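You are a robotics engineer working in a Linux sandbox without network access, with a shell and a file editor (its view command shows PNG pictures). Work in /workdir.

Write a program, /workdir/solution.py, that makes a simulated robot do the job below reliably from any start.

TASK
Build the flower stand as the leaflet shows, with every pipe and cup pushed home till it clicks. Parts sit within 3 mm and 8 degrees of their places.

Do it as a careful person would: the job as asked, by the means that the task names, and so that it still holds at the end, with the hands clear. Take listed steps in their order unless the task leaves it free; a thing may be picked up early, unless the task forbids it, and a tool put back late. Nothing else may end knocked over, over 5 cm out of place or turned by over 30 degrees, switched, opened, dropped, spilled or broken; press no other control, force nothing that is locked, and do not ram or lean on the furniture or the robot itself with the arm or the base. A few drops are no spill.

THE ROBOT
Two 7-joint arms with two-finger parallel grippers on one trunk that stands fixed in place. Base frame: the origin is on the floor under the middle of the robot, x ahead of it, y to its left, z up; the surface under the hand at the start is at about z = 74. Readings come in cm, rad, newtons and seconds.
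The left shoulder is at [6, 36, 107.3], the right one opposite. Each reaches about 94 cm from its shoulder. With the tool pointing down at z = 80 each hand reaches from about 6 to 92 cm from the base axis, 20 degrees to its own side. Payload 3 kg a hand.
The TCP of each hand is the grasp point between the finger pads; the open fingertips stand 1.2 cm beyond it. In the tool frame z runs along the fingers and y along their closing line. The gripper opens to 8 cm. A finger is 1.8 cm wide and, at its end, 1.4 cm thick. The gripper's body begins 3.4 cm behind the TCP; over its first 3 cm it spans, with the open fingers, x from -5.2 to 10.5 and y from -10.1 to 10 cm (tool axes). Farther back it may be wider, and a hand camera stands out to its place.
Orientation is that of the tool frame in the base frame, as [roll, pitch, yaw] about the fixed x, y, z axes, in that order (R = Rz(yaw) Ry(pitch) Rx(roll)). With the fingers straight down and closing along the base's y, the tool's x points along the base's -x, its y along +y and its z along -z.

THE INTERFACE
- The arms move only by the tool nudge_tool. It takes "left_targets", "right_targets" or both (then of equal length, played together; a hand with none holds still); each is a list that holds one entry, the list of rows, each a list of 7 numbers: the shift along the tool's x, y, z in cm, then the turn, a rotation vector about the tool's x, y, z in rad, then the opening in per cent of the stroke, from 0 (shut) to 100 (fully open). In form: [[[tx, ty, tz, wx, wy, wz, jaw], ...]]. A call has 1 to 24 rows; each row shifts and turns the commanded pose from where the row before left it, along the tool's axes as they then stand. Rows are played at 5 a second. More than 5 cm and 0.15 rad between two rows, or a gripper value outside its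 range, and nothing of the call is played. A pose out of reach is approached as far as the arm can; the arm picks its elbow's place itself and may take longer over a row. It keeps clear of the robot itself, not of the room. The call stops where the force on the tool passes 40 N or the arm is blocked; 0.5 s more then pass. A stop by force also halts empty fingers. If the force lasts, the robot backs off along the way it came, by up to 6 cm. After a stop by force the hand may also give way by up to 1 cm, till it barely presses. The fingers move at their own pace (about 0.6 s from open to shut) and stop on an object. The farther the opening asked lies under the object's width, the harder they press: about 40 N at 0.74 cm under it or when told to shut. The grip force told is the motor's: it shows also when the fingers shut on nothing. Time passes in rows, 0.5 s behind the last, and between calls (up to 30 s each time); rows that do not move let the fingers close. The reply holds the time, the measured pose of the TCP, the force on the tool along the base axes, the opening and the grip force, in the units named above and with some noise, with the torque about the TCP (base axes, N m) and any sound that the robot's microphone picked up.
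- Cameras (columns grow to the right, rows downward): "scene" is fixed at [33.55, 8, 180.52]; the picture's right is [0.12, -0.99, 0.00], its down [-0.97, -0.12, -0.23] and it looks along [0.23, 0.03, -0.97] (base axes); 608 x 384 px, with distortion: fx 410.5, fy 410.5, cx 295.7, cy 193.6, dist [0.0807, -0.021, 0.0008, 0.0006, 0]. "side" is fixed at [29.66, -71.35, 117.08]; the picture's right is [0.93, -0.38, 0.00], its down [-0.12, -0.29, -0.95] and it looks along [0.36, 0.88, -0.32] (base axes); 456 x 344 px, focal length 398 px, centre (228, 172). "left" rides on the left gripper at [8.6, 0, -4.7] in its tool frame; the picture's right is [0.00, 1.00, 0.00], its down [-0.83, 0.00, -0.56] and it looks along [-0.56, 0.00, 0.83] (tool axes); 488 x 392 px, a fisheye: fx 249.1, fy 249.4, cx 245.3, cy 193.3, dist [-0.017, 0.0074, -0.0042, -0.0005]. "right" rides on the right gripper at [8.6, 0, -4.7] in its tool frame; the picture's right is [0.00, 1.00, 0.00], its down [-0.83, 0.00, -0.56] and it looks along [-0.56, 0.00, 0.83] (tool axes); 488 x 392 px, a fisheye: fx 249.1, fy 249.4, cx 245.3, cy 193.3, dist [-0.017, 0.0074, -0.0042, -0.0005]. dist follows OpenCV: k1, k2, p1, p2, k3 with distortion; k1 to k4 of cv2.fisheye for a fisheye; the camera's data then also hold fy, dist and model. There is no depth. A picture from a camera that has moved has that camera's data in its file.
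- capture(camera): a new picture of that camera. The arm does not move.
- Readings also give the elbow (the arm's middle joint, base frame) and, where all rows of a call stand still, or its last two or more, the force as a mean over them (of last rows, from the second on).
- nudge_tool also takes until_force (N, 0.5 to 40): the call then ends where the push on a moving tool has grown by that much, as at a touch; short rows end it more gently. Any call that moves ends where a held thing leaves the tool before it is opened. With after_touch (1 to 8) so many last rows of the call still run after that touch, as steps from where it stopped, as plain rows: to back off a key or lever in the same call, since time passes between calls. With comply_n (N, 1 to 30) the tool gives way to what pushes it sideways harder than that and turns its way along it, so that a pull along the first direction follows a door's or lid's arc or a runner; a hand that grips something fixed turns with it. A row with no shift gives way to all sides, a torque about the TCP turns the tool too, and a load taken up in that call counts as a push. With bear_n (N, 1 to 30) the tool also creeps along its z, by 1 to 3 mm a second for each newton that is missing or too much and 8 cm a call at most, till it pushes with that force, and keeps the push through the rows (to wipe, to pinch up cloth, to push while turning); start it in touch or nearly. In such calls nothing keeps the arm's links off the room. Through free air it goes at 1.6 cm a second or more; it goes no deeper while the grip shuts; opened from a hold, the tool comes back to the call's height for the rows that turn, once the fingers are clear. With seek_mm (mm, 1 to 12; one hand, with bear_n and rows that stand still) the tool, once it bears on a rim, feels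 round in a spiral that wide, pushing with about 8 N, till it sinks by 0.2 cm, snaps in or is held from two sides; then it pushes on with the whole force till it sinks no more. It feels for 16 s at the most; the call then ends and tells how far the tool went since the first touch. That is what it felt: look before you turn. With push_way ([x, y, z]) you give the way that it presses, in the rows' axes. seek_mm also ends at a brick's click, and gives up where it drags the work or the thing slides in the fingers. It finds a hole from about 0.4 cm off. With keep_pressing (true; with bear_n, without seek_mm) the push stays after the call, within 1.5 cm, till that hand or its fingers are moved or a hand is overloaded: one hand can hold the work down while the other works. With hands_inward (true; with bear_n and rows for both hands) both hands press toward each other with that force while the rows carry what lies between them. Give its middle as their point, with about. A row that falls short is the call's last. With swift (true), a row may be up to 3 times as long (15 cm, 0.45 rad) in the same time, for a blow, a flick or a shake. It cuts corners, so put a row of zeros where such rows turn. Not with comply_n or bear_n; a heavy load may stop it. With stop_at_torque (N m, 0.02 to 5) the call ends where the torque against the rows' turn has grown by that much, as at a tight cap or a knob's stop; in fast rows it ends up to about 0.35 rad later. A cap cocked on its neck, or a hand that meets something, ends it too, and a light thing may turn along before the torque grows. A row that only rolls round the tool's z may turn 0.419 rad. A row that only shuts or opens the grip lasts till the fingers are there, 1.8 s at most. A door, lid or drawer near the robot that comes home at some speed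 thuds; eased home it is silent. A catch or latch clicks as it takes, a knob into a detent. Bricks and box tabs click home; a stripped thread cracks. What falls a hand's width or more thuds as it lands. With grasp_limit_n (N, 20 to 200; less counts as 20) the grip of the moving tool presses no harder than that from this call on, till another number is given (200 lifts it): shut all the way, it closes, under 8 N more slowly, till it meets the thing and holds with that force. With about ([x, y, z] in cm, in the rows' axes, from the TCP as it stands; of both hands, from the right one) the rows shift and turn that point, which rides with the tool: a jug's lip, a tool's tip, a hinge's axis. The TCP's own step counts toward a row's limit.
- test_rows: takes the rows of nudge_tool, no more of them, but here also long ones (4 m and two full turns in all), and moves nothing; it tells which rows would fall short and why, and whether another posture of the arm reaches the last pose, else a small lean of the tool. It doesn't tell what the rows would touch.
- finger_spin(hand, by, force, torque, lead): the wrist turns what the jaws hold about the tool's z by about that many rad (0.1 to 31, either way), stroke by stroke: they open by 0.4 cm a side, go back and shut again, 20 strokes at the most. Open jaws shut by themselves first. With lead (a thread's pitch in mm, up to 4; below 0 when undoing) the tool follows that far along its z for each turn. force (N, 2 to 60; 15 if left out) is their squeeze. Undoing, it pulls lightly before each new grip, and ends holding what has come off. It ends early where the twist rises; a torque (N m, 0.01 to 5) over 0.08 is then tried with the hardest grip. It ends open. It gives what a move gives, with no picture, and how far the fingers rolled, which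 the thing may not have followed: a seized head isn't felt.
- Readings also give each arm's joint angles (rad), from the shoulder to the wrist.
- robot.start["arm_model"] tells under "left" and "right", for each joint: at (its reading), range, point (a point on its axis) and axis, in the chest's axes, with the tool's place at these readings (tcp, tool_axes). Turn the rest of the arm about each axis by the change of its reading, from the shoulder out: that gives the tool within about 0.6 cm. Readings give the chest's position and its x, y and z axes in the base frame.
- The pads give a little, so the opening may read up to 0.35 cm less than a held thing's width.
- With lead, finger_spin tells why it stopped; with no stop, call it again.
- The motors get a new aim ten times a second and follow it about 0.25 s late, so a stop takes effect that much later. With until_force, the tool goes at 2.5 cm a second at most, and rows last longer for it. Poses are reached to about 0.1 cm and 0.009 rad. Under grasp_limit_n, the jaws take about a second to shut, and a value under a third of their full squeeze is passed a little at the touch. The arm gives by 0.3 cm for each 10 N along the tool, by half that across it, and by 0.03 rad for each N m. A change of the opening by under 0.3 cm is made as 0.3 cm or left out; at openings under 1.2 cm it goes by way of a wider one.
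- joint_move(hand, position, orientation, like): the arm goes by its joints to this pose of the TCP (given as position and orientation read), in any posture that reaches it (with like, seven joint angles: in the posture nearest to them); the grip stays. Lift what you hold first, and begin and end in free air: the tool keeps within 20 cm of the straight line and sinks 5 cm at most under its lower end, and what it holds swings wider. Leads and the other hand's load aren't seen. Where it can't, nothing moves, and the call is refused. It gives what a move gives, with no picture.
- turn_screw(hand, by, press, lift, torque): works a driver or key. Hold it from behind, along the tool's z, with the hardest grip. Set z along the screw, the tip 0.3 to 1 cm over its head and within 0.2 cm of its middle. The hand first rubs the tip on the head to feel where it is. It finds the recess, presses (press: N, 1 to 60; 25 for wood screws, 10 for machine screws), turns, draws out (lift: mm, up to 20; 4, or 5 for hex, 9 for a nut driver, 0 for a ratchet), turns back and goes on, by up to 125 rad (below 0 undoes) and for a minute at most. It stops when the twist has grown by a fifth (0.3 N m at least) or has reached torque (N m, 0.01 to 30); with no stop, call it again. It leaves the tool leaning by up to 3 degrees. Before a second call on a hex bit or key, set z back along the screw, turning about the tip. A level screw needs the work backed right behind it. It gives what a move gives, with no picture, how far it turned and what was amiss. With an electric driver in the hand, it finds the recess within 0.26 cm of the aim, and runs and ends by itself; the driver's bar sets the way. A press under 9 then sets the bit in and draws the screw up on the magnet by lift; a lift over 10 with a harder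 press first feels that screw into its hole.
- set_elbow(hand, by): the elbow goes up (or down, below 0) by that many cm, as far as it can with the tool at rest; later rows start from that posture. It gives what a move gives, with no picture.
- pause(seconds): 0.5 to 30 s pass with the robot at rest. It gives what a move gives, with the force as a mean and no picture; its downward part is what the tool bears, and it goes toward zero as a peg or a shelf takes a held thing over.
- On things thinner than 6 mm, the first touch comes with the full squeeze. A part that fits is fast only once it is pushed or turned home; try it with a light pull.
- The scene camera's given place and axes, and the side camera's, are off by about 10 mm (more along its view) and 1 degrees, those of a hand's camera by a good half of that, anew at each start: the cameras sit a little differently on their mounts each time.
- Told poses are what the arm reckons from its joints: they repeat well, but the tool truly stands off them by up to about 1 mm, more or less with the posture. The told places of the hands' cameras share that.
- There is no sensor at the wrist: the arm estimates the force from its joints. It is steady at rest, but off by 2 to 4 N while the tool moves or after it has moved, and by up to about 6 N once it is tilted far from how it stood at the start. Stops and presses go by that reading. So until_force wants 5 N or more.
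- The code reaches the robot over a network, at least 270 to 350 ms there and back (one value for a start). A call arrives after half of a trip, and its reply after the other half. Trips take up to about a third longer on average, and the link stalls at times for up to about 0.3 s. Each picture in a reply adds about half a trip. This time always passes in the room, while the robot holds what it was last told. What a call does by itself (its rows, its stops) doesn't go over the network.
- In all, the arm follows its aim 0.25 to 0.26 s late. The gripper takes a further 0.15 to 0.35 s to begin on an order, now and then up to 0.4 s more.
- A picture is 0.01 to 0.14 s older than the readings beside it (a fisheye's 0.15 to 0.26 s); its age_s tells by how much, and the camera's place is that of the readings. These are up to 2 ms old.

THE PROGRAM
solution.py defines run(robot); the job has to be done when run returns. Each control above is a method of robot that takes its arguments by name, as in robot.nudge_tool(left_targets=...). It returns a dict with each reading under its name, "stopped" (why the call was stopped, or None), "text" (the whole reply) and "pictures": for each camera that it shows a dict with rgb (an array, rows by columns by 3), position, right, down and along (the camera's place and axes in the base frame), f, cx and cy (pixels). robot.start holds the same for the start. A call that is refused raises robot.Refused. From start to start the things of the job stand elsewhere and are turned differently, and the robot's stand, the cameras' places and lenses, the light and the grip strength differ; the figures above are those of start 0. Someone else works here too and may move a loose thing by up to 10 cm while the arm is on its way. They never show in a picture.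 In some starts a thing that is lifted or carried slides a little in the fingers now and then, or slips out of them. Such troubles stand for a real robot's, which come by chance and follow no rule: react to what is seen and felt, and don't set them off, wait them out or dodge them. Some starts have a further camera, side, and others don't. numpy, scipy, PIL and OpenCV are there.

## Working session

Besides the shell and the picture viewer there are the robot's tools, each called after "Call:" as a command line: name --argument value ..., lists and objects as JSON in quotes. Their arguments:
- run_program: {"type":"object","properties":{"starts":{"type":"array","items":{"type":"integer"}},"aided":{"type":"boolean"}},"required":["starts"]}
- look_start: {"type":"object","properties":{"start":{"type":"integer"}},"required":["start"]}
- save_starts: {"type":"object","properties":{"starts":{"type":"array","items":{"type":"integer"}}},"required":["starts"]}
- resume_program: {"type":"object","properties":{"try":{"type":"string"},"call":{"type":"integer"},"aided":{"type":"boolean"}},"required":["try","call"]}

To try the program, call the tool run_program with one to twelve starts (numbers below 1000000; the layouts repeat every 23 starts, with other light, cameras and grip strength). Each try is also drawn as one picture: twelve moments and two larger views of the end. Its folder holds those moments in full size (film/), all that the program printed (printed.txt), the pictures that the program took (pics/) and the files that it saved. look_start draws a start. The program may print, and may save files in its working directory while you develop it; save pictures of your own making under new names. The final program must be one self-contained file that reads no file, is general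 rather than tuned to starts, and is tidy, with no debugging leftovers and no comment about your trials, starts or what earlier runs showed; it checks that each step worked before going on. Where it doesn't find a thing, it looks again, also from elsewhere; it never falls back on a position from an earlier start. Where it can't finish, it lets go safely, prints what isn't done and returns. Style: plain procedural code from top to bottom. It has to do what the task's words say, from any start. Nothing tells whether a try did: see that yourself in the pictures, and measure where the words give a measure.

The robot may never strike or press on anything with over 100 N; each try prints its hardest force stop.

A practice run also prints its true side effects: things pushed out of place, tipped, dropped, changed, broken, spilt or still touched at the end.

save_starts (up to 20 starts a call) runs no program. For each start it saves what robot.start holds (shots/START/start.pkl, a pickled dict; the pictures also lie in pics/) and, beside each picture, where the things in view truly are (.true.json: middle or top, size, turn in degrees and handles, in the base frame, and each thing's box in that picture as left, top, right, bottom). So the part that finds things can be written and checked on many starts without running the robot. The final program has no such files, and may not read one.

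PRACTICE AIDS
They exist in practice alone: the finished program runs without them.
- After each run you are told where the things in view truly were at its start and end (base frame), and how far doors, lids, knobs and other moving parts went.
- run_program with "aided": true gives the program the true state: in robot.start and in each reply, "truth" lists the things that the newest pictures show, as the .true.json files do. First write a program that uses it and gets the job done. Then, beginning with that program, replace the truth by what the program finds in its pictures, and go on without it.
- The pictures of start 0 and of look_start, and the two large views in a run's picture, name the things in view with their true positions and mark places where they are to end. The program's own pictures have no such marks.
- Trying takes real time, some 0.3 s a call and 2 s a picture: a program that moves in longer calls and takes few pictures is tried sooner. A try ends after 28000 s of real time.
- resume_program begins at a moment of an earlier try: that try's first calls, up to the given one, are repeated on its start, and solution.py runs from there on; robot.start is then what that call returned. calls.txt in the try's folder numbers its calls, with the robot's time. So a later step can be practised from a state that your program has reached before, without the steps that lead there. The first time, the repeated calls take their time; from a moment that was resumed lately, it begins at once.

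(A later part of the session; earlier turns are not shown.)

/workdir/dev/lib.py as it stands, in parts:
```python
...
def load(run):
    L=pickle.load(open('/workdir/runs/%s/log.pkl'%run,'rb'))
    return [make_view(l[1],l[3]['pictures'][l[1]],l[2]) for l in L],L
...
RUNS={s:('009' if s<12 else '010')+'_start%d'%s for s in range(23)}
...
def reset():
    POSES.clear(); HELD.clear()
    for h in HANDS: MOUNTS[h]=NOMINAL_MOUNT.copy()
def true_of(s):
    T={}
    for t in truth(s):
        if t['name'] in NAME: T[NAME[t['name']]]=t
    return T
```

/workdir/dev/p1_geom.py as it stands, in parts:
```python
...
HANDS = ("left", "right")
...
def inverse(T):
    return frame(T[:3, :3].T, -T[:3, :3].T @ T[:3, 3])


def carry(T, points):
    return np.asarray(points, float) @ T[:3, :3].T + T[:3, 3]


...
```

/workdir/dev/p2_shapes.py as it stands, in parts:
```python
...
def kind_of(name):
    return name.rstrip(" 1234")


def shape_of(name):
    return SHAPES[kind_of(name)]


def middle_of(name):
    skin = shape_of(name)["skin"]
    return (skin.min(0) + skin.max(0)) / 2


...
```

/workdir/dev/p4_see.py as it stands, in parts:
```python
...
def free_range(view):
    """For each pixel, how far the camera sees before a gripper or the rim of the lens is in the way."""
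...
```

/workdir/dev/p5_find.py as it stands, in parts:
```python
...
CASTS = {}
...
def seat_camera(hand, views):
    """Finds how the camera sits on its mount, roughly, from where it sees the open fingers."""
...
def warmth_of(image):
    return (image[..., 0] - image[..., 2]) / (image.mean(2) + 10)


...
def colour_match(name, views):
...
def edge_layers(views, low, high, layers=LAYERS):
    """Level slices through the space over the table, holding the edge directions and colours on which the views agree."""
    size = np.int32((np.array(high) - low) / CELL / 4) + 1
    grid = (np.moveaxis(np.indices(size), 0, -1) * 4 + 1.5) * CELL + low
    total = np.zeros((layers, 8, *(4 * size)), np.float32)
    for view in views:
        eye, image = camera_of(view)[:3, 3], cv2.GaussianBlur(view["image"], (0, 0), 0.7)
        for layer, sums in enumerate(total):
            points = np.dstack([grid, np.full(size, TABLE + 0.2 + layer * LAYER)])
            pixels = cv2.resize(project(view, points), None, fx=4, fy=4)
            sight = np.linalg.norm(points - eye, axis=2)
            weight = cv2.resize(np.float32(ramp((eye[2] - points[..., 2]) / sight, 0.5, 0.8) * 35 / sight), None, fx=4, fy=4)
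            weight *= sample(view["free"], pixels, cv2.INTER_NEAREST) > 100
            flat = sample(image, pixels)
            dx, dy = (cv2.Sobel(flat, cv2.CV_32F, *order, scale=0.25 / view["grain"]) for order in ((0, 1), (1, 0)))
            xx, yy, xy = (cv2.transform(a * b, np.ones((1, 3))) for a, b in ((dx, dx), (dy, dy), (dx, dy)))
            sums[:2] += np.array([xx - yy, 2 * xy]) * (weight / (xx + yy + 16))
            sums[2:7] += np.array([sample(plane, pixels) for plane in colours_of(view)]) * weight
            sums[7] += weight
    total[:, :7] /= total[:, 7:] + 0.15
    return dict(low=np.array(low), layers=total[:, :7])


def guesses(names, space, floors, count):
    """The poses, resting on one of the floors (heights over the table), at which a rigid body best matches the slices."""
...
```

View /workdir/tmp/m.png

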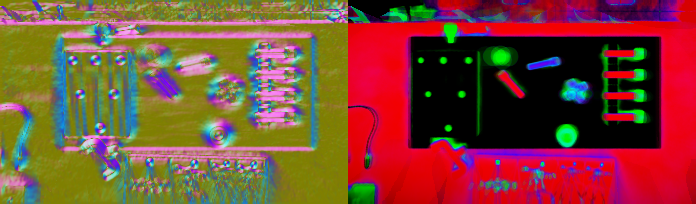

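```bash
cd /workdir/dev; python3 - <<'E'
s=open('p5_find.py').read()
s=s.replace('''sums[:2] += np.array([xx - yy, 2 * xy]) * (weight / (xx + yy + 16))''','''sums[:2] += np.array([xx - yy, 2 * xy]) * (weight / (0.6 * (xx + yy) + 0.6 * cv2.GaussianBlur(xx + yy, (0, 0), 2) + 16))''')
s+='''

def overlaps(names):
    own = np.vstack([carry(POSES[name], core[::9]) for name in names for core in shape_of(name)["core"].values()])
    others = [carry(POSES[name], core[::9]) for name in POSES if name in PARTS and name not in names and name not in HELD
              for core in shape_of(name)["core"].values()]
    return bool(others) and (cKDTree(np.vstack(others)).query(own, distance_upper_bound=0.7)[0] < 0.7).mean() > 0.05


def locate(names, views, space, floors, tries=8):
    """Searches the slices for a rigid body and puts the best confirmed pose into POSES. Tells whether there was one."""
    inner = [inverse(POSES[names[0]]) @ POSES[name] for name in names] if len(names) > 1 else [np.eye(4)]
    loose, best, best_worth, tried = names[0] in PARTS, None, ENOUGH if names[0] in PARTS else 0.1, []
    spread = [1, 1, 0.4, 8, 8, 15] if loose and len(names) == 1 else [1, 1, 0.2, 0.2, 0.2, 5]
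    for _, pose in guesses(names, space, floors, 60):
        POSES.update({name: pose @ T for name, T in zip(names, inner)})
        marks = carry(pose, shape_of(names[0])["skin"][::40])
        if any(np.abs(marks - other).max() < 0.9 for other in tried) or loose and overlaps(names):
            continue
        tried.append(marks)
        support, length = fit([(names, spread)], views, [5, 4, 3, 3, 2, 2, 2, 2] if loose else [8, 6, 5, 4, 3, 2])[0]
        worth = support * (0.5 + 0.5 * colour_match(names[0], views))
        TRACE.append((names[0], worth, support, length, POSES[names[0]]))
        if worth > best_worth and length > 50 and not (loose and overlaps(names)):
            best, best_worth = {name: POSES[name] for name in names}, worth
        if len(tried) == tries:
            break
    for name in names:
        POSES.pop(name, None)
    POSES.update(best or {})
    return best is not None


def calibrate(views, names, reaches):
    """Fits the cameras' mounts together with the open fingers and the things named."""
    fingers = {"fingers %d" % (i + 1): hand for i, hand in enumerate(HANDS)}
    HELD.update(fingers)
    POSES.update({name: np.eye(4) for name in fingers})
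    fit([([name], [1e-4] * 6) for name in fingers]
        + [([name], [1, 1, 1, 0.1, 0.1, 3] if name in FIXTURES else [1, 1, 1, 8, 8, 8]) for name in names], views, reaches, True)
    for name in fingers:
        del HELD[name], POSES[name]
    for view in views:
        view["free"] = free_range(view)


ENOUGH = 0.35
TRACE = []
SEARCH_ORDER = LEGS + ["hub", "wide cup", "narrow cup", "ring", "upright", "fork", "long riser", "short riser"]


def find_board(views):
    for hand in HANDS:
        seat_camera(hand, views)
    calibrate(views, [], [4, 3, 2, 2])
    for hand in HANDS:
        CASTS[hand] = min(np.percentile(warmth_of(v["image"])[v["free"] > 100], 25) for v in views if v["hand"] == hand)
    return locate(["board"], views, edge_layers(views, (20, -75), (115, 75), 3), [0.0], 3)


def find_parts(names, views):
    centre = POSES["board"][:2, 3]
    space = edge_layers(views, centre - [28, 58], centre + [34, 50])
    for name in FIXTURES[1:]:
        if name not in POSES:
            locate([name], views, space, [0.9], 4)
    for name in SEARCH_ORDER:
        if name in names:
            locate([name], views, space, [0.2, 0.8])
'''
open('p5_find.py','w').write(s)
E
cat > t_det.py <<'E'
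exec(open('/workdir/dev/lib.py').read())
cv2.setNumThreads(1)
for a in sys.argv[1:]:
    run=RUNS[int(a)] if a.isdigit() else a; s=int(run.split('start')[1])
    reset(); TRACE.clear(); views,L=load(run); T=true_of(s); t0=time.time()
    ok=find_board(views[:4]); b=POSES['board'][:3,3]-[T['block']['centre'][0],T['block']['centre'][1]+27,74.45]
    calibrate(views,['board'],[8,6,4,3,2,2])
    find_parts(PARTS,views[2:]); calibrate(views,list(POSES),[3,2,2,2])
    line='%2d %.0fs b%.1f'%(s,time.time()-t0,np.abs(b).max())
    for n in ['block','rest']+PARTS:
        if n not in POSES: line+=' %s:MISSING(%.2f)'%(n,max([t[1] for t in TRACE if t[0]==n]+[0])); continue
        c=carry(POSES[n],middle_of(n)); tc=np.array(T[kind_of(n)]['centre']) if kind_of(n) in T else c
        if n in LEGS: tc=np.array([T['block']['centre'][0]-12+6.2*np.round((c[0]-T['block']['centre'][0]+12)/6.2),T['block']['centre'][1]+53.6,76.6])
        e=np.abs(c-tc+[0,0,.08]).max(); tr=[t for t in TRACE if t[0]==n]; w=max(t[1] for t in tr)
        sk=shape_of(n)['skin']; fw=max([t[1] for t in tr if np.linalg.norm(carry(t[4],middle_of(n))-c)>1 or n=='fork' and t[4][:3,0]@POSES[n][:3,0]<0]+[0])
        if n in LEGS[:3] and e<.3: continue
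        line+=' %s %d%s(%d/%d)'%(n[:2],round(e*10),'!!!' if e>.35 else '',w*100,fw*100)
    print(line,flush=True); pickle.dump((POSES,MOUNTS,CASTS),open('/workdir/tmp/det%d.pkl'%s,'wb'))
E
(python3 t_det.py `seq 0 11` > ../tmp/a.txt 2>&1 &  python3 t_det.py `seq 12 22` > ../tmp/b.txt 2>&1; wait); cat ../tmp/a.txt ../tmp/b.txt
```

```text
 0 17s b0.4 bl 2(85/40) re 420!!!(57/53) hu 2(71/32) le 2(80/43) up 2(74/49) ri 3(87/0) fo 2(59/30) sh 2(73/64) lo 3(80/58) na 2(79/44) wi 2(74/50)
 1 13s b0.4 bl 0(84/42) re 419!!!(63/55) hu 1(74/39) le 0(77/43) up 0(64/55) ri 1(87/0) fork:MISSING(0.34) sh 2(66/57) lo 1(80/66) na 1(80/64) wi 1(73/46)
 2 15s b0.4 bl 1(75/40) re 489!!!(74/74) hu 1(72/33) le 0(78/45) up 1(74/50) ri 1(90/43) fo 1(78/72) sh 1(79/64) lo 1(82/57) na 0(84/40) wi 2(68/56)
 3 15s b0.3 bl 1(84/40) re 420!!!(60/57) hu 2(67/36) le 1(78/44) up 366!!!(51/46) ri 1(85/0) fo 2(56/33) sh 1(63/63) lo 4!!!(74/61) na 1(85/57) wi 1(72/42)
 4 13s b0.3 bl 3(82/35) re 487!!!(76/76) hu 3(64/31) le 3(74/44) up 2(63/42) ri 3(78/0) fo 3(72/67) sh 681!!!(68/68) lo 3(70/60) na 2(77/47) wi 2(69/45)
 5 14s b0.2 bl 1(80/37) re 482!!!(60/44) hu 2(72/26) le 0(80/45) up 1(76/64) ri 3(85/0) fo 2(76/70) sh 2(71/63) lo 1(80/53) na 1(83/46) wi 2(70/57)
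 6 14s b0.4 bl 1(80/35) re 419!!!(58/55) hu 2(72/40) le 1(82/49) up 360!!!(55/53) ri 1(90/45) fo 1(70/64) sh 663!!!(67/53) lo 1(80/49) na 1(72/40) wi 0(74/43)
 7 14s b0.4 bl 1(87/41) re 420!!!(61/57) hu 1(73/39) le 1(79/44) up 0(80/57) ri 1(87/0) fo 1(72/63) sh 1(80/63) lo 1(75/57) na 1(87/40) wi 1(76/55)
 8 12s b0.3 bl 1(77/35) re 483!!!(64/64) hu 1(60/34) le 2(77/43) up 1(71/50) ri 1(74/0) fo 1(70/65) sh 1(77/53) lo 2(72/55) na 2(75/44) wi 2(67/50)
 9 10s b0.4 bl 2(80/41) re 420!!!(67/62) hu 2(76/42) le 2(77/47) up 2(71/53) ri 2(84/0) fo 2(64/31) sh 413!!!(76/76) lo 438!!!(59/59) na 2(90/46) wi 3(72/55)
10 10s b0.3 bl 0(85/36) re 489!!!(46/45) hu 0(67/37) le 1(78/46) up 0(77/53) ri 0(81/42) fo 1(69/61) sh 1(80/63) lo 1(72/58) na 1(88/53) wi 0(70/62)
11 8s b0.3 bl 0(81/37) re 490!!!(63/63) hu 1(70/34) le 1(78/44) up 1(71/51) ri 3(67/0) fo 1(75/72) sh 2(74/69) lo 1(68/57) na 1(75/50) wi 0(71/56)
12 18s b0.4 bl 1(70/37) re 584!!!(63/60) hu 2(54/38) le 0(75/46) up 1(72/52) ri 1(86/0) fo 2(59/28) sh 1(67/67) lo 1(73/60) na 1(89/45) wi 1(72/57)
13 13s b0.4 bl 1(82/38) re 420!!!(57/55) hu 1(70/29) le 1(79/45) up 2(82/55) ri 1(84/0) fo 2(67/62) sh 3(68/65) lo 1(77/57) na 1(79/44) wi 1(73/45)
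14 17s b0.4 bl 1(73/43) re 420!!!(63/58) hu 1(68/41) le 1(75/49) up 1(75/52) ri 1(81/0) fo 1(68/42) sh 316!!!(78/68) lo 2(70/66) na 0(74/48) wi 2(85/52)
15 16s b0.4 bl 0(79/41) re 182!!!(71/71) hu 1(68/30) le 1(76/42) up 0(65/45) ri 1(80/0) fo 0(65/56) sh 0(65/61) lo 1(71/50) na 1(79/46) wi 1(83/50)
16 13s b0.5 bl 0(84/43) re 483!!!(60/60) hu 1(66/31) le 1(74/46) up 0(70/49) ri 1(81/0) fo 1(58/40) sh 1(67/61) lo 1(76/57) na 2(80/49) wi 1(71/58)
17 16s b0.4 bl 1(83/40) re 186!!!(75/75) hu 1(69/31) le 1(78/50) up 1(71/40) ri 1(85/0) fo 1(73/69) sh 1(77/68) lo 407!!!(71/61) na 0(80/49) wi 2(68/56)
18 15s b0.4 bl 1(86/41) re 421!!!(62/60) hu 1(73/36) le 1(77/48) up 363!!!(48/44) ri 1(84/46) fo 2(74/69) sh 2(78/70) lo 1(79/61) na 1(83/42) wi 1(79/52)
19 13s b0.4 bl 1(81/41) re 420!!!(60/55) hu 0(67/29) le 1(75/45) up 1(74/49) ri 1(83/0) fo 0(58/35) sh 675!!!(64/64) lo 1(73/53) na 1(78/42) wi 1(74/46)
20 15s b0.3 bl 0(86/42) re 483!!!(65/65) hu 1(71/26) le 0(79/44) up 1(81/40) ri 1(86/0) fo 1(64/37) sh 1(76/67) lo 1(74/54) na 1(80/52) wi 0(75/51)
21 12s b0.4 bl 1(84/42) re 1(57/55) hu 4!!!(57/39) le 0(72/44) up 1(65/54) ri 1(81/0) fo 1(74/68) sh 1(78/62) lo 1(71/65) na 1(83/44) wi 1(73/51)
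22 9s b0.2 bl 1(80/39) re 185!!!(75/75) hu 1(68/31) le 1(76/41) up 1(65/48) ri 1(82/0) fo 1(74/70) sh 1(64/64) lo 1(68/55) na 1(78/48) wi 1(73/48)
```

```bash
cd /workdir; ls; ls dev; wc dev/p*.py
```

```text
dev
pics
runs
shots
solution.py
start0
tmp
base0.py
exp2_common.py
exp_common.py
lib.py
mont.py
p1_geom.py
p2_shapes.py
p3_arm.py
p4_see.py
p5_find.py
t_ba.py
t_c.py
t_cal.py
t_col.py
t_det.py
t_f2.py
t_fing.py
t_fit.py
t_geo.py
t_ik.py
t_shape.py
t_z.py
   53   131  1172 dev/p1_geom.py
  173  1095  8043 dev/p2_shapes.py
   88   605  4356 dev/p3_arm.py
  156  1132  9090 dev/p4_see.py
  181  1283  9983 dev/p5_find.py
  651  4246 32644 total
```

```bash
cd /workdir/dev; cat p1_geom.py p2_shapes.py p3_arm.py
```

```text
import math

import cv2
import numpy as np
from scipy.spatial import cKDTree
from scipy.spatial.transform import Rotation

X, Y, Z = np.eye(3)
HANDS = ("left", "right")


def unit(v):
    return v / np.maximum(np.linalg.norm(v, axis=-1, keepdims=True), 1e-12)


def frame(R=np.eye(3), p=(0, 0, 0)):
    T = np.eye(4)
    T[:3, :3], T[:3, 3] = R, p
    return T


def turn(axis, degrees):
    return Rotation.from_rotvec(np.asarray(axis, float) * math.radians(degrees)).as_matrix()


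def rotvec(R):
    return Rotation.from_matrix(R).as_rotvec()


def twist(v):
    return frame(Rotation.from_rotvec(v[3:]).as_matrix(), v[:3])


def inverse(T):
    return frame(T[:3, :3].T, -T[:3, :3].T @ T[:3, 3])


def carry(T, points):
    return np.asarray(points, float) @ T[:3, :3].T + T[:3, 3]


def shifted(T, by):
    return frame(T[:3, :3], T[:3, 3] + by)


def align(a, b):
    """The smallest rotation that takes direction a to direction b."""
    axis = np.cross(a, b)
    return Rotation.from_rotvec(unit(axis) * math.atan2(np.linalg.norm(axis), np.dot(a, b))).as_matrix()


def angle(a, b):
    return math.degrees(math.atan2(np.linalg.norm(np.cross(a, b)), np.dot(a, b)))


# ---------------------------------------------------------------- the things of the job (cm)

DEPTH = 1.8
VOXEL = 0.1


def lathe(profile, colour, origin=(0, 0, 0), axis=Z):
    """A solid of revolution; the profile lists (height, radius) along the outside and on into a bore."""
    return frame(align(Z, np.array(axis, float)), origin), np.array(profile, float), colour


def spigot(r):
    return [(0, 0), (0, r - 0.1), (0.15, r)]


def socket(end, r):
    return [(end - 2.2, r + 0.35), (end, r + 0.35), (end, r + 0.03), (end - DEPTH, r + 0.03), (end - DEPTH, 0)]


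def pipe(length, r, colour):
    return [lathe(spigot(r) + [(length - 2.6, r)] + socket(length, r), colour)]


def cup(r, rim):
    return [lathe(spigot(r) + [(DEPTH, r), (DEPTH, r + 0.35), (2.3, r + 0.35), (3.8, rim), (5.2, rim), (5.2, rim - 0.25),
                               (3.9, rim - 0.25), (3.0, 0)], "green")]


def ball(r, colour):
    a = np.linspace(0, math.pi, 13)
    return lathe(np.column_stack([-r * np.cos(a), r * np.sin(a)]), colour)


def rod(a, b, r, colour):
    return lathe([(0, r), (math.dist(a, b), r)], colour, a, np.subtract(b, a))


def fork_arm(side, r):
    bend = [(0, 0, 4)] + [(side * (4.3 + 1.2 * math.sin(a)), 0, 5.2 - 1.2 * math.cos(a)) for a in np.linspace(0, math.pi / 2, 6)]
    return ([rod(a, b, 1.0, "white") for a, b in zip(bend, bend[1:])]
            + [lathe([(5.2, 1.0), (5.4, 1.0)] + socket(8.0, r), "white", (5.5 * side, 0, 0))])


def around(radius, step):
    n = max(8, round(2 * math.pi * radius / step))
    a = np.arange(n) * 2 * math.pi / n
    return np.column_stack([np.cos(a), np.sin(a), 0 * a])


def between(a, b, step):
    n = max(1, round(math.dist(a, b) / step))
    return a + (np.arange(n)[:, None] + 0.5) / n * np.subtract(b, a)


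def table_of(*columns):
    n = max(len(c) for c in columns if np.ndim(c) == 2)
    return np.hstack([np.broadcast_to(c, (n, np.shape(c)[-1])) for c in columns])


def turned_shape(*pieces):
    """Flank and crease samples for outlines, a voxel solid for sight lines, and skin points for clearances."""
    flanks, creases, skin = [], [], []
    for T, profile, _ in pieces:
        R, steps = T[:3, :3], np.diff(profile, axis=0)
        normals = unit(steps[:, ::-1] * [-1, 1])
        for i, normal in enumerate(normals):
            if normal[1] > 0.2:
                hr = between(profile[i], profile[i + 1], 0.25)
                flanks.append(table_of(carry(T, hr[:, :1] * Z), R[:, 2], hr[:, 1:], normal))
            if normal[1] > -0.2:
                skin += [carry(T, h * Z + r * around(r, 0.5)) for h, r in between(profile[i], profile[i + 1], 0.5)]
            h, r = profile[i]
            if i and steps[i - 1, 0] * steps[i, 1] < steps[i - 1, 1] * steps[i, 0]:
                out = around(r, 0.25)
                faces = [(n[0] * Z + n[1] * out) @ R.T for n in normals[i - 1:i + 1]]
                creases.append(table_of(carry(T, h * Z + r * out), np.cross(Z, out) @ R.T, *faces, [normal[1] < -0.9]))
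    skin = np.vstack(skin)
    low = skin.min(0) - 3 * VOXEL
    cells = np.moveaxis(np.indices(np.ceil((skin.max(0) - low) / VOXEL).astype(int) + 3), 0, -1) * VOXEL + low
    solid, core = np.zeros(cells.shape[:3], bool), {}
    for T, profile, colour in pieces:
        section = np.zeros((800, 400), np.uint8)
        closed = np.vstack([profile, profile[[-1, 0]] * [1, 0]])
        cv2.fillPoly(section, [np.int32(np.round(closed[:, ::-1] * 50 + [0, 150]))], 1)
        depth = cv2.distanceTransform(section, cv2.DIST_L2, 5) / 50
        local = carry(inverse(T), cells)
        depth = depth[np.clip(np.int32(local[..., 2] * 50 + 150.5), 0, 799),
                      np.minimum(np.int32(np.hypot(local[..., 0], local[..., 1]) * 50 + 0.5), 399)]
        solid |= depth > 0.1
        core.setdefault(colour, []).append(cells[depth > min(0.5, 0.8 * depth.max())])
    return dict(flanks=np.vstack(flanks), creases=np.vstack(creases), skin=skin, solid=solid, low=low,
                core={colour: np.vstack(points) for colour, points in core.items()})


def slab_shape(size, holes=()):
    half, creases = np.array(size) / 2, []
    for i, j, k in ((0, 1, 2), (1, 2, 0), (2, 0, 1)):
        for a in (-np.eye(3)[j], np.eye(3)[j]):
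            for b in (-np.eye(3)[k], np.eye(3)[k]):
                along = np.eye(3)[i]
                creases.append(table_of(between((a + b - along) * half, (a + b + along) * half, 0.7), along, a, b, [0]))
    for x, y, r in holes:
        out = around(r, 0.25)
        creases.append(table_of([x, y, half[2]] + r * out, np.cross(Z, out), Z, -out, [1]))
    creases = np.vstack(creases)
    border = creases[creases[:, 2] > 0.9 * half[2], :3]
    return dict(flanks=np.zeros((0, 9)), creases=creases, half=half, skin=creases[:, :3],
                core={"wood": np.clip(border, 1.2 - half, half - 1.2) * [1, 1, 0]})


def fingers_shape():
    """The edges of the open fingers that the hand's own camera sees."""
    lines = [((0.6, 4.15, 1.17), (0.6, 4.8, 1.17)), ((0.88, 4.94, -0.4), (0.88, 4.94, 0.8)),
             ((0.7, 4.85, -0.53), (-0.7, 4.85, -0.53)), ((-0.88, 4.1, -0.53), (-0.88, 4.7, -0.53)),
             ((-0.88, 4.0, -0.4), (-0.88, 4.0, 0.0)), ((0.88, 5.43, -0.4), (0.88, 5.43, 0.8)),
             ((0.9, 5.65, -0.75), (1.04, 6.45, -2.05)), ((1.05, 6.55, -2.4), (1.05, 6.55, -3.1))]
    lines = np.vstack([lines, np.array(lines) * [1, -1, 1]])
    creases = np.vstack([table_of(between(a, b, 0.1), unit(b - a), X, Z, [1]) for a, b in lines])
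    return dict(flanks=np.zeros((0, 9)), creases=creases, skin=creases[:, :3])


SHAPES = {
    "fingers": fingers_shape(),
    "board": slab_shape((35, 76, 0.9)),
    "block": slab_shape((25.6, 19.6, 1.6), [(-10, -7.2, 0.85), (-10, -0.5, 1.05), (-10, 7, 1.05),
                                            (0, -5, 0.85), (0, 5, 1.05), (10, 1, 1.05)]),
    "rest": slab_shape((24.6, 3.0, 1.5)),
    "hub": turned_shape(ball(1.7, "grey"), lathe([(1.0, 1.35)] + socket(3.9, 1.0), "grey"),
                        *[lathe([(1.0, 1.35)] + socket(3.6, 1.0), "grey", axis=turn(Z, a) @ X) for a in (0, 90, 180, 270)]),
    "leg": turned_shape(lathe(spigot(1.0) + [(9.3, 1.0)], "white"),
                        lathe([(9.0, 0), (9.0, 1.4), (9.3, 1.7), (11.5, 1.7), (11.8, 1.4), (11.8, 0)], "dark")),
    "upright": turned_shape(*pipe(9.3, 1.0, "grey")),
    "ring": turned_shape(lathe([(0, 2), (0, 2.9), (2, 2.9), (2, 1.5), (0, 1.5), (0, 2)], "dark")),
    "fork": turned_shape(lathe(spigot(1.0) + [(DEPTH, 1.0), (DEPTH, 1.3), (4.0, 1.3)], "white"),
                         *fork_arm(1, 1.0), *fork_arm(-1, 0.8)),
    "long riser": turned_shape(*pipe(9.8, 1.0, "white")),
    "short riser": turned_shape(*pipe(6.6, 0.8, "white")),
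    "wide cup": turned_shape(*cup(1.0, 2.6)),
    "narrow cup": turned_shape(*cup(0.8, 2.0)),
}

# How each thing can rest on a level surface: its lean from upright and its roll about its own axis, and the turn that brings it onto itself.
RESTS = {
    "board": [(0, 0, 180)], "block": [(0, 0, 360)], "rest": [(0, 0, 180)],
    "hub": [(0, 0, 90)], "leg": [(89, 0, 360)], "ring": [(0, 0, 1)],
    "upright": [(87, 0, 360)], "long riser": [(87, 0, 360)], "short riser": [(85, 0, 360)],
    "fork": [(0, 0, 360), (91, 90, 360), (91, -90, 360)],
    "wide cup": [(0, 0, 1), (67, 0, 360), (180, 0, 1)], "narrow cup": [(0, 0, 1), (72, 0, 360), (180, 0, 1)],
}
LEGS = ["leg 1", "leg 2", "leg 3", "leg 4"]
PARTS = ["hub"] + LEGS + ["upright", "ring", "fork", "short riser", "long riser", "narrow cup", "wide cup"]
FIXTURES = ["board", "block", "rest"]


def kind_of(name):
    return name.rstrip(" 1234")


def shape_of(name):
    return SHAPES[kind_of(name)]


def middle_of(name):
    skin = shape_of(name)["skin"]
    return (skin.min(0) + skin.max(0)) / 2


def resting(name, lean, roll):
    """The pose in which a thing rests on the plane z = 0 with its middle over the origin."""
    R = turn(Y, lean) @ turn(Z, roll)
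    return frame(R, -(R @ middle_of(name)) * [1, 1, 0] - Z * (shape_of(name)["creases"][:, :3] @ R[2]).min())


# ---------------------------------------------------------------- arm kinematics

ARMS = {}


def read_arms(start):
    chest = frame(np.array(start["chest axes"]).T, start["chest position"])
    for hand, model in start["arm_model"].items():
        axes = unit(np.array(model["axis"]) @ chest[:3, :3].T)
        tool = Rotation.from_matrix(chest[:3, :3] @ np.array(model["tool_axes"]).T).as_matrix()
        ARMS[hand] = dict(at=np.array(model["at"]), range=np.array(model["range"]), axes=axes,
                          cross=np.array([np.cross(np.eye(3), a) for a in axes]),
                          points=carry(chest, model["point"]), tool=frame(tool, carry(chest, model["tcp"])))


def tool_pose(readings, hand):
    return frame(Rotation.from_euler("xyz", readings[hand + "_orientation"]).as_matrix(), readings[hand + "_position"])


def corners(*sections):
    """The corners of a block whose sections are given as (z, x from, x to, y from, y to)."""
    return np.array([(x, y, s[0]) for s in sections for x in s[1:3] for y in s[3:5]], float)


def gripper_blocks(width):
    """The gripper as convex blocks in the tool frame."""
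    finger = [corners((1.22, -0.88, 0.88, 0, 1.42), (-0.5, -0.9, 0.9, 0, 1.65)),
              corners((-0.5, -0.9, 0.9, 0.3, 1.65), (-2.0, -1.05, 1.05, 0.6, 2.62), (-3.4, -1.05, 1.05, 0, 2.62))]
    body = [corners((-3.4, -1.9, 1.9, y, y + 3.4), (-7, -2.7, 2.7, y, y + 3.4)) for y in np.arange(-10.2, 10, 3.4)]
    return [(block + Y * width / 2) * [1, side, 1] for side in (1, -1) for block in finger] + body


def forward(hand, q):
    """For rows of joint angles: the tool's poses, a point on each joint's axis, and the axes."""
    arm = ARMS[hand]
    R, t = np.tile(np.eye(3), (len(q), 1, 1)), np.zeros((len(q), 3))
    points, axes = [], []
    for i, K in enumerate(arm["cross"]):
        points.append(R @ arm["points"][i] + t)
        axes.append(R @ arm["axes"][i])
        d = (q[:, i] - arm["at"][i])[:, None, None]
        R = R @ (np.eye(3) + np.sin(d) * K + (1 - np.cos(d)) * (K @ K))
        t = points[-1] - R @ arm["points"][i]
    T = np.tile(np.eye(4), (len(q), 1, 1))
    T[:, :3, :3], T[:, :3, 3] = R, t
    return T @ arm["tool"], np.stack(points, 1), np.stack(axes, 1)


def joint_room(hand, q):
    low, high = ARMS[hand]["range"].T
    return np.minimum(q - low, high - q).min(-1)


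def solve_joints(hand, goals, seed=None):
    """Joint angles for many tool poses, and which of the poses they reach. With a seed the posture stays near it."""
    arm = ARMS[hand]
    low, high = arm["range"].T
    if seed is None:
        q = np.tile([0, 0.6, 0, 1.5, 0, 0.9, 0], (len(goals), 1)).astype(float)
        out = goals[:, :3, 3] - 15 * goals[:, :3, 2] - arm["points"][0]
        q[:, 0] = np.arctan2(out[:, 1], out[:, 0]) * arm["axes"][0, 2]
        T, _, axes = forward(hand, q)
        rest = Rotation.from_matrix(T[:, :3, :3].transpose(0, 2, 1) @ goals[:, :3, :3]).as_quat()
        q[:, 6] = 2 * np.arctan2(rest[:, 2], rest[:, 3]) * np.sign((axes[:, 6] * T[:, :3, 2]).sum(1))
    else:
        q = np.array(np.broadcast_to(seed, (len(goals), 7)), float)
    rounds = 30 if seed is None else 12
    for n in range(rounds + 1):
        if seed is None and n < 15:
            middle = (low[6] + high[6]) / 2
            q[:, 6] = (q[:, 6] - middle + math.pi) % (2 * math.pi) - math.pi + middle
        T, points, axes = forward(hand, q)
        miss = np.hstack([goals[:, :3, 3] - T[:, :3, 3],
                          20 * Rotation.from_matrix(goals[:, :3, :3] @ T[:, :3, :3].transpose(0, 2, 1), ).as_rotvec()])
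        if n == rounds:
            return q, (np.linalg.norm(miss, axis=1) < 0.1) & (joint_room(hand, q) > 0.03)
        J = np.concatenate([np.cross(axes, T[:, None, :3, 3] - points), 20 * axes], 2).transpose(0, 2, 1)
        wish = np.maximum(low + 0.45 - q, 0) - np.maximum(q - high + 0.45, 0)
        if seed is None:
            wish -= q * [0, 0, 0.25, 0, 0.1, 0, 0]
        wish *= 0.6 * (n < rounds - 4)
        miss -= (J @ wish[:, :, None])[:, :, 0]
        step = wish + (J.transpose(0, 2, 1) @ np.linalg.solve(J @ J.transpose(0, 2, 1) + 0.5 * np.eye(6), miss[:, :, None]))[:, :, 0]
        q += step / np.maximum(1, np.abs(step).max(1, keepdims=True) / 0.4)
        q[:, :6] = np.clip(q[:, :6], low[:6], high[:6])
        q[:, 3] = np.maximum(q[:, 3], 0.52)
```

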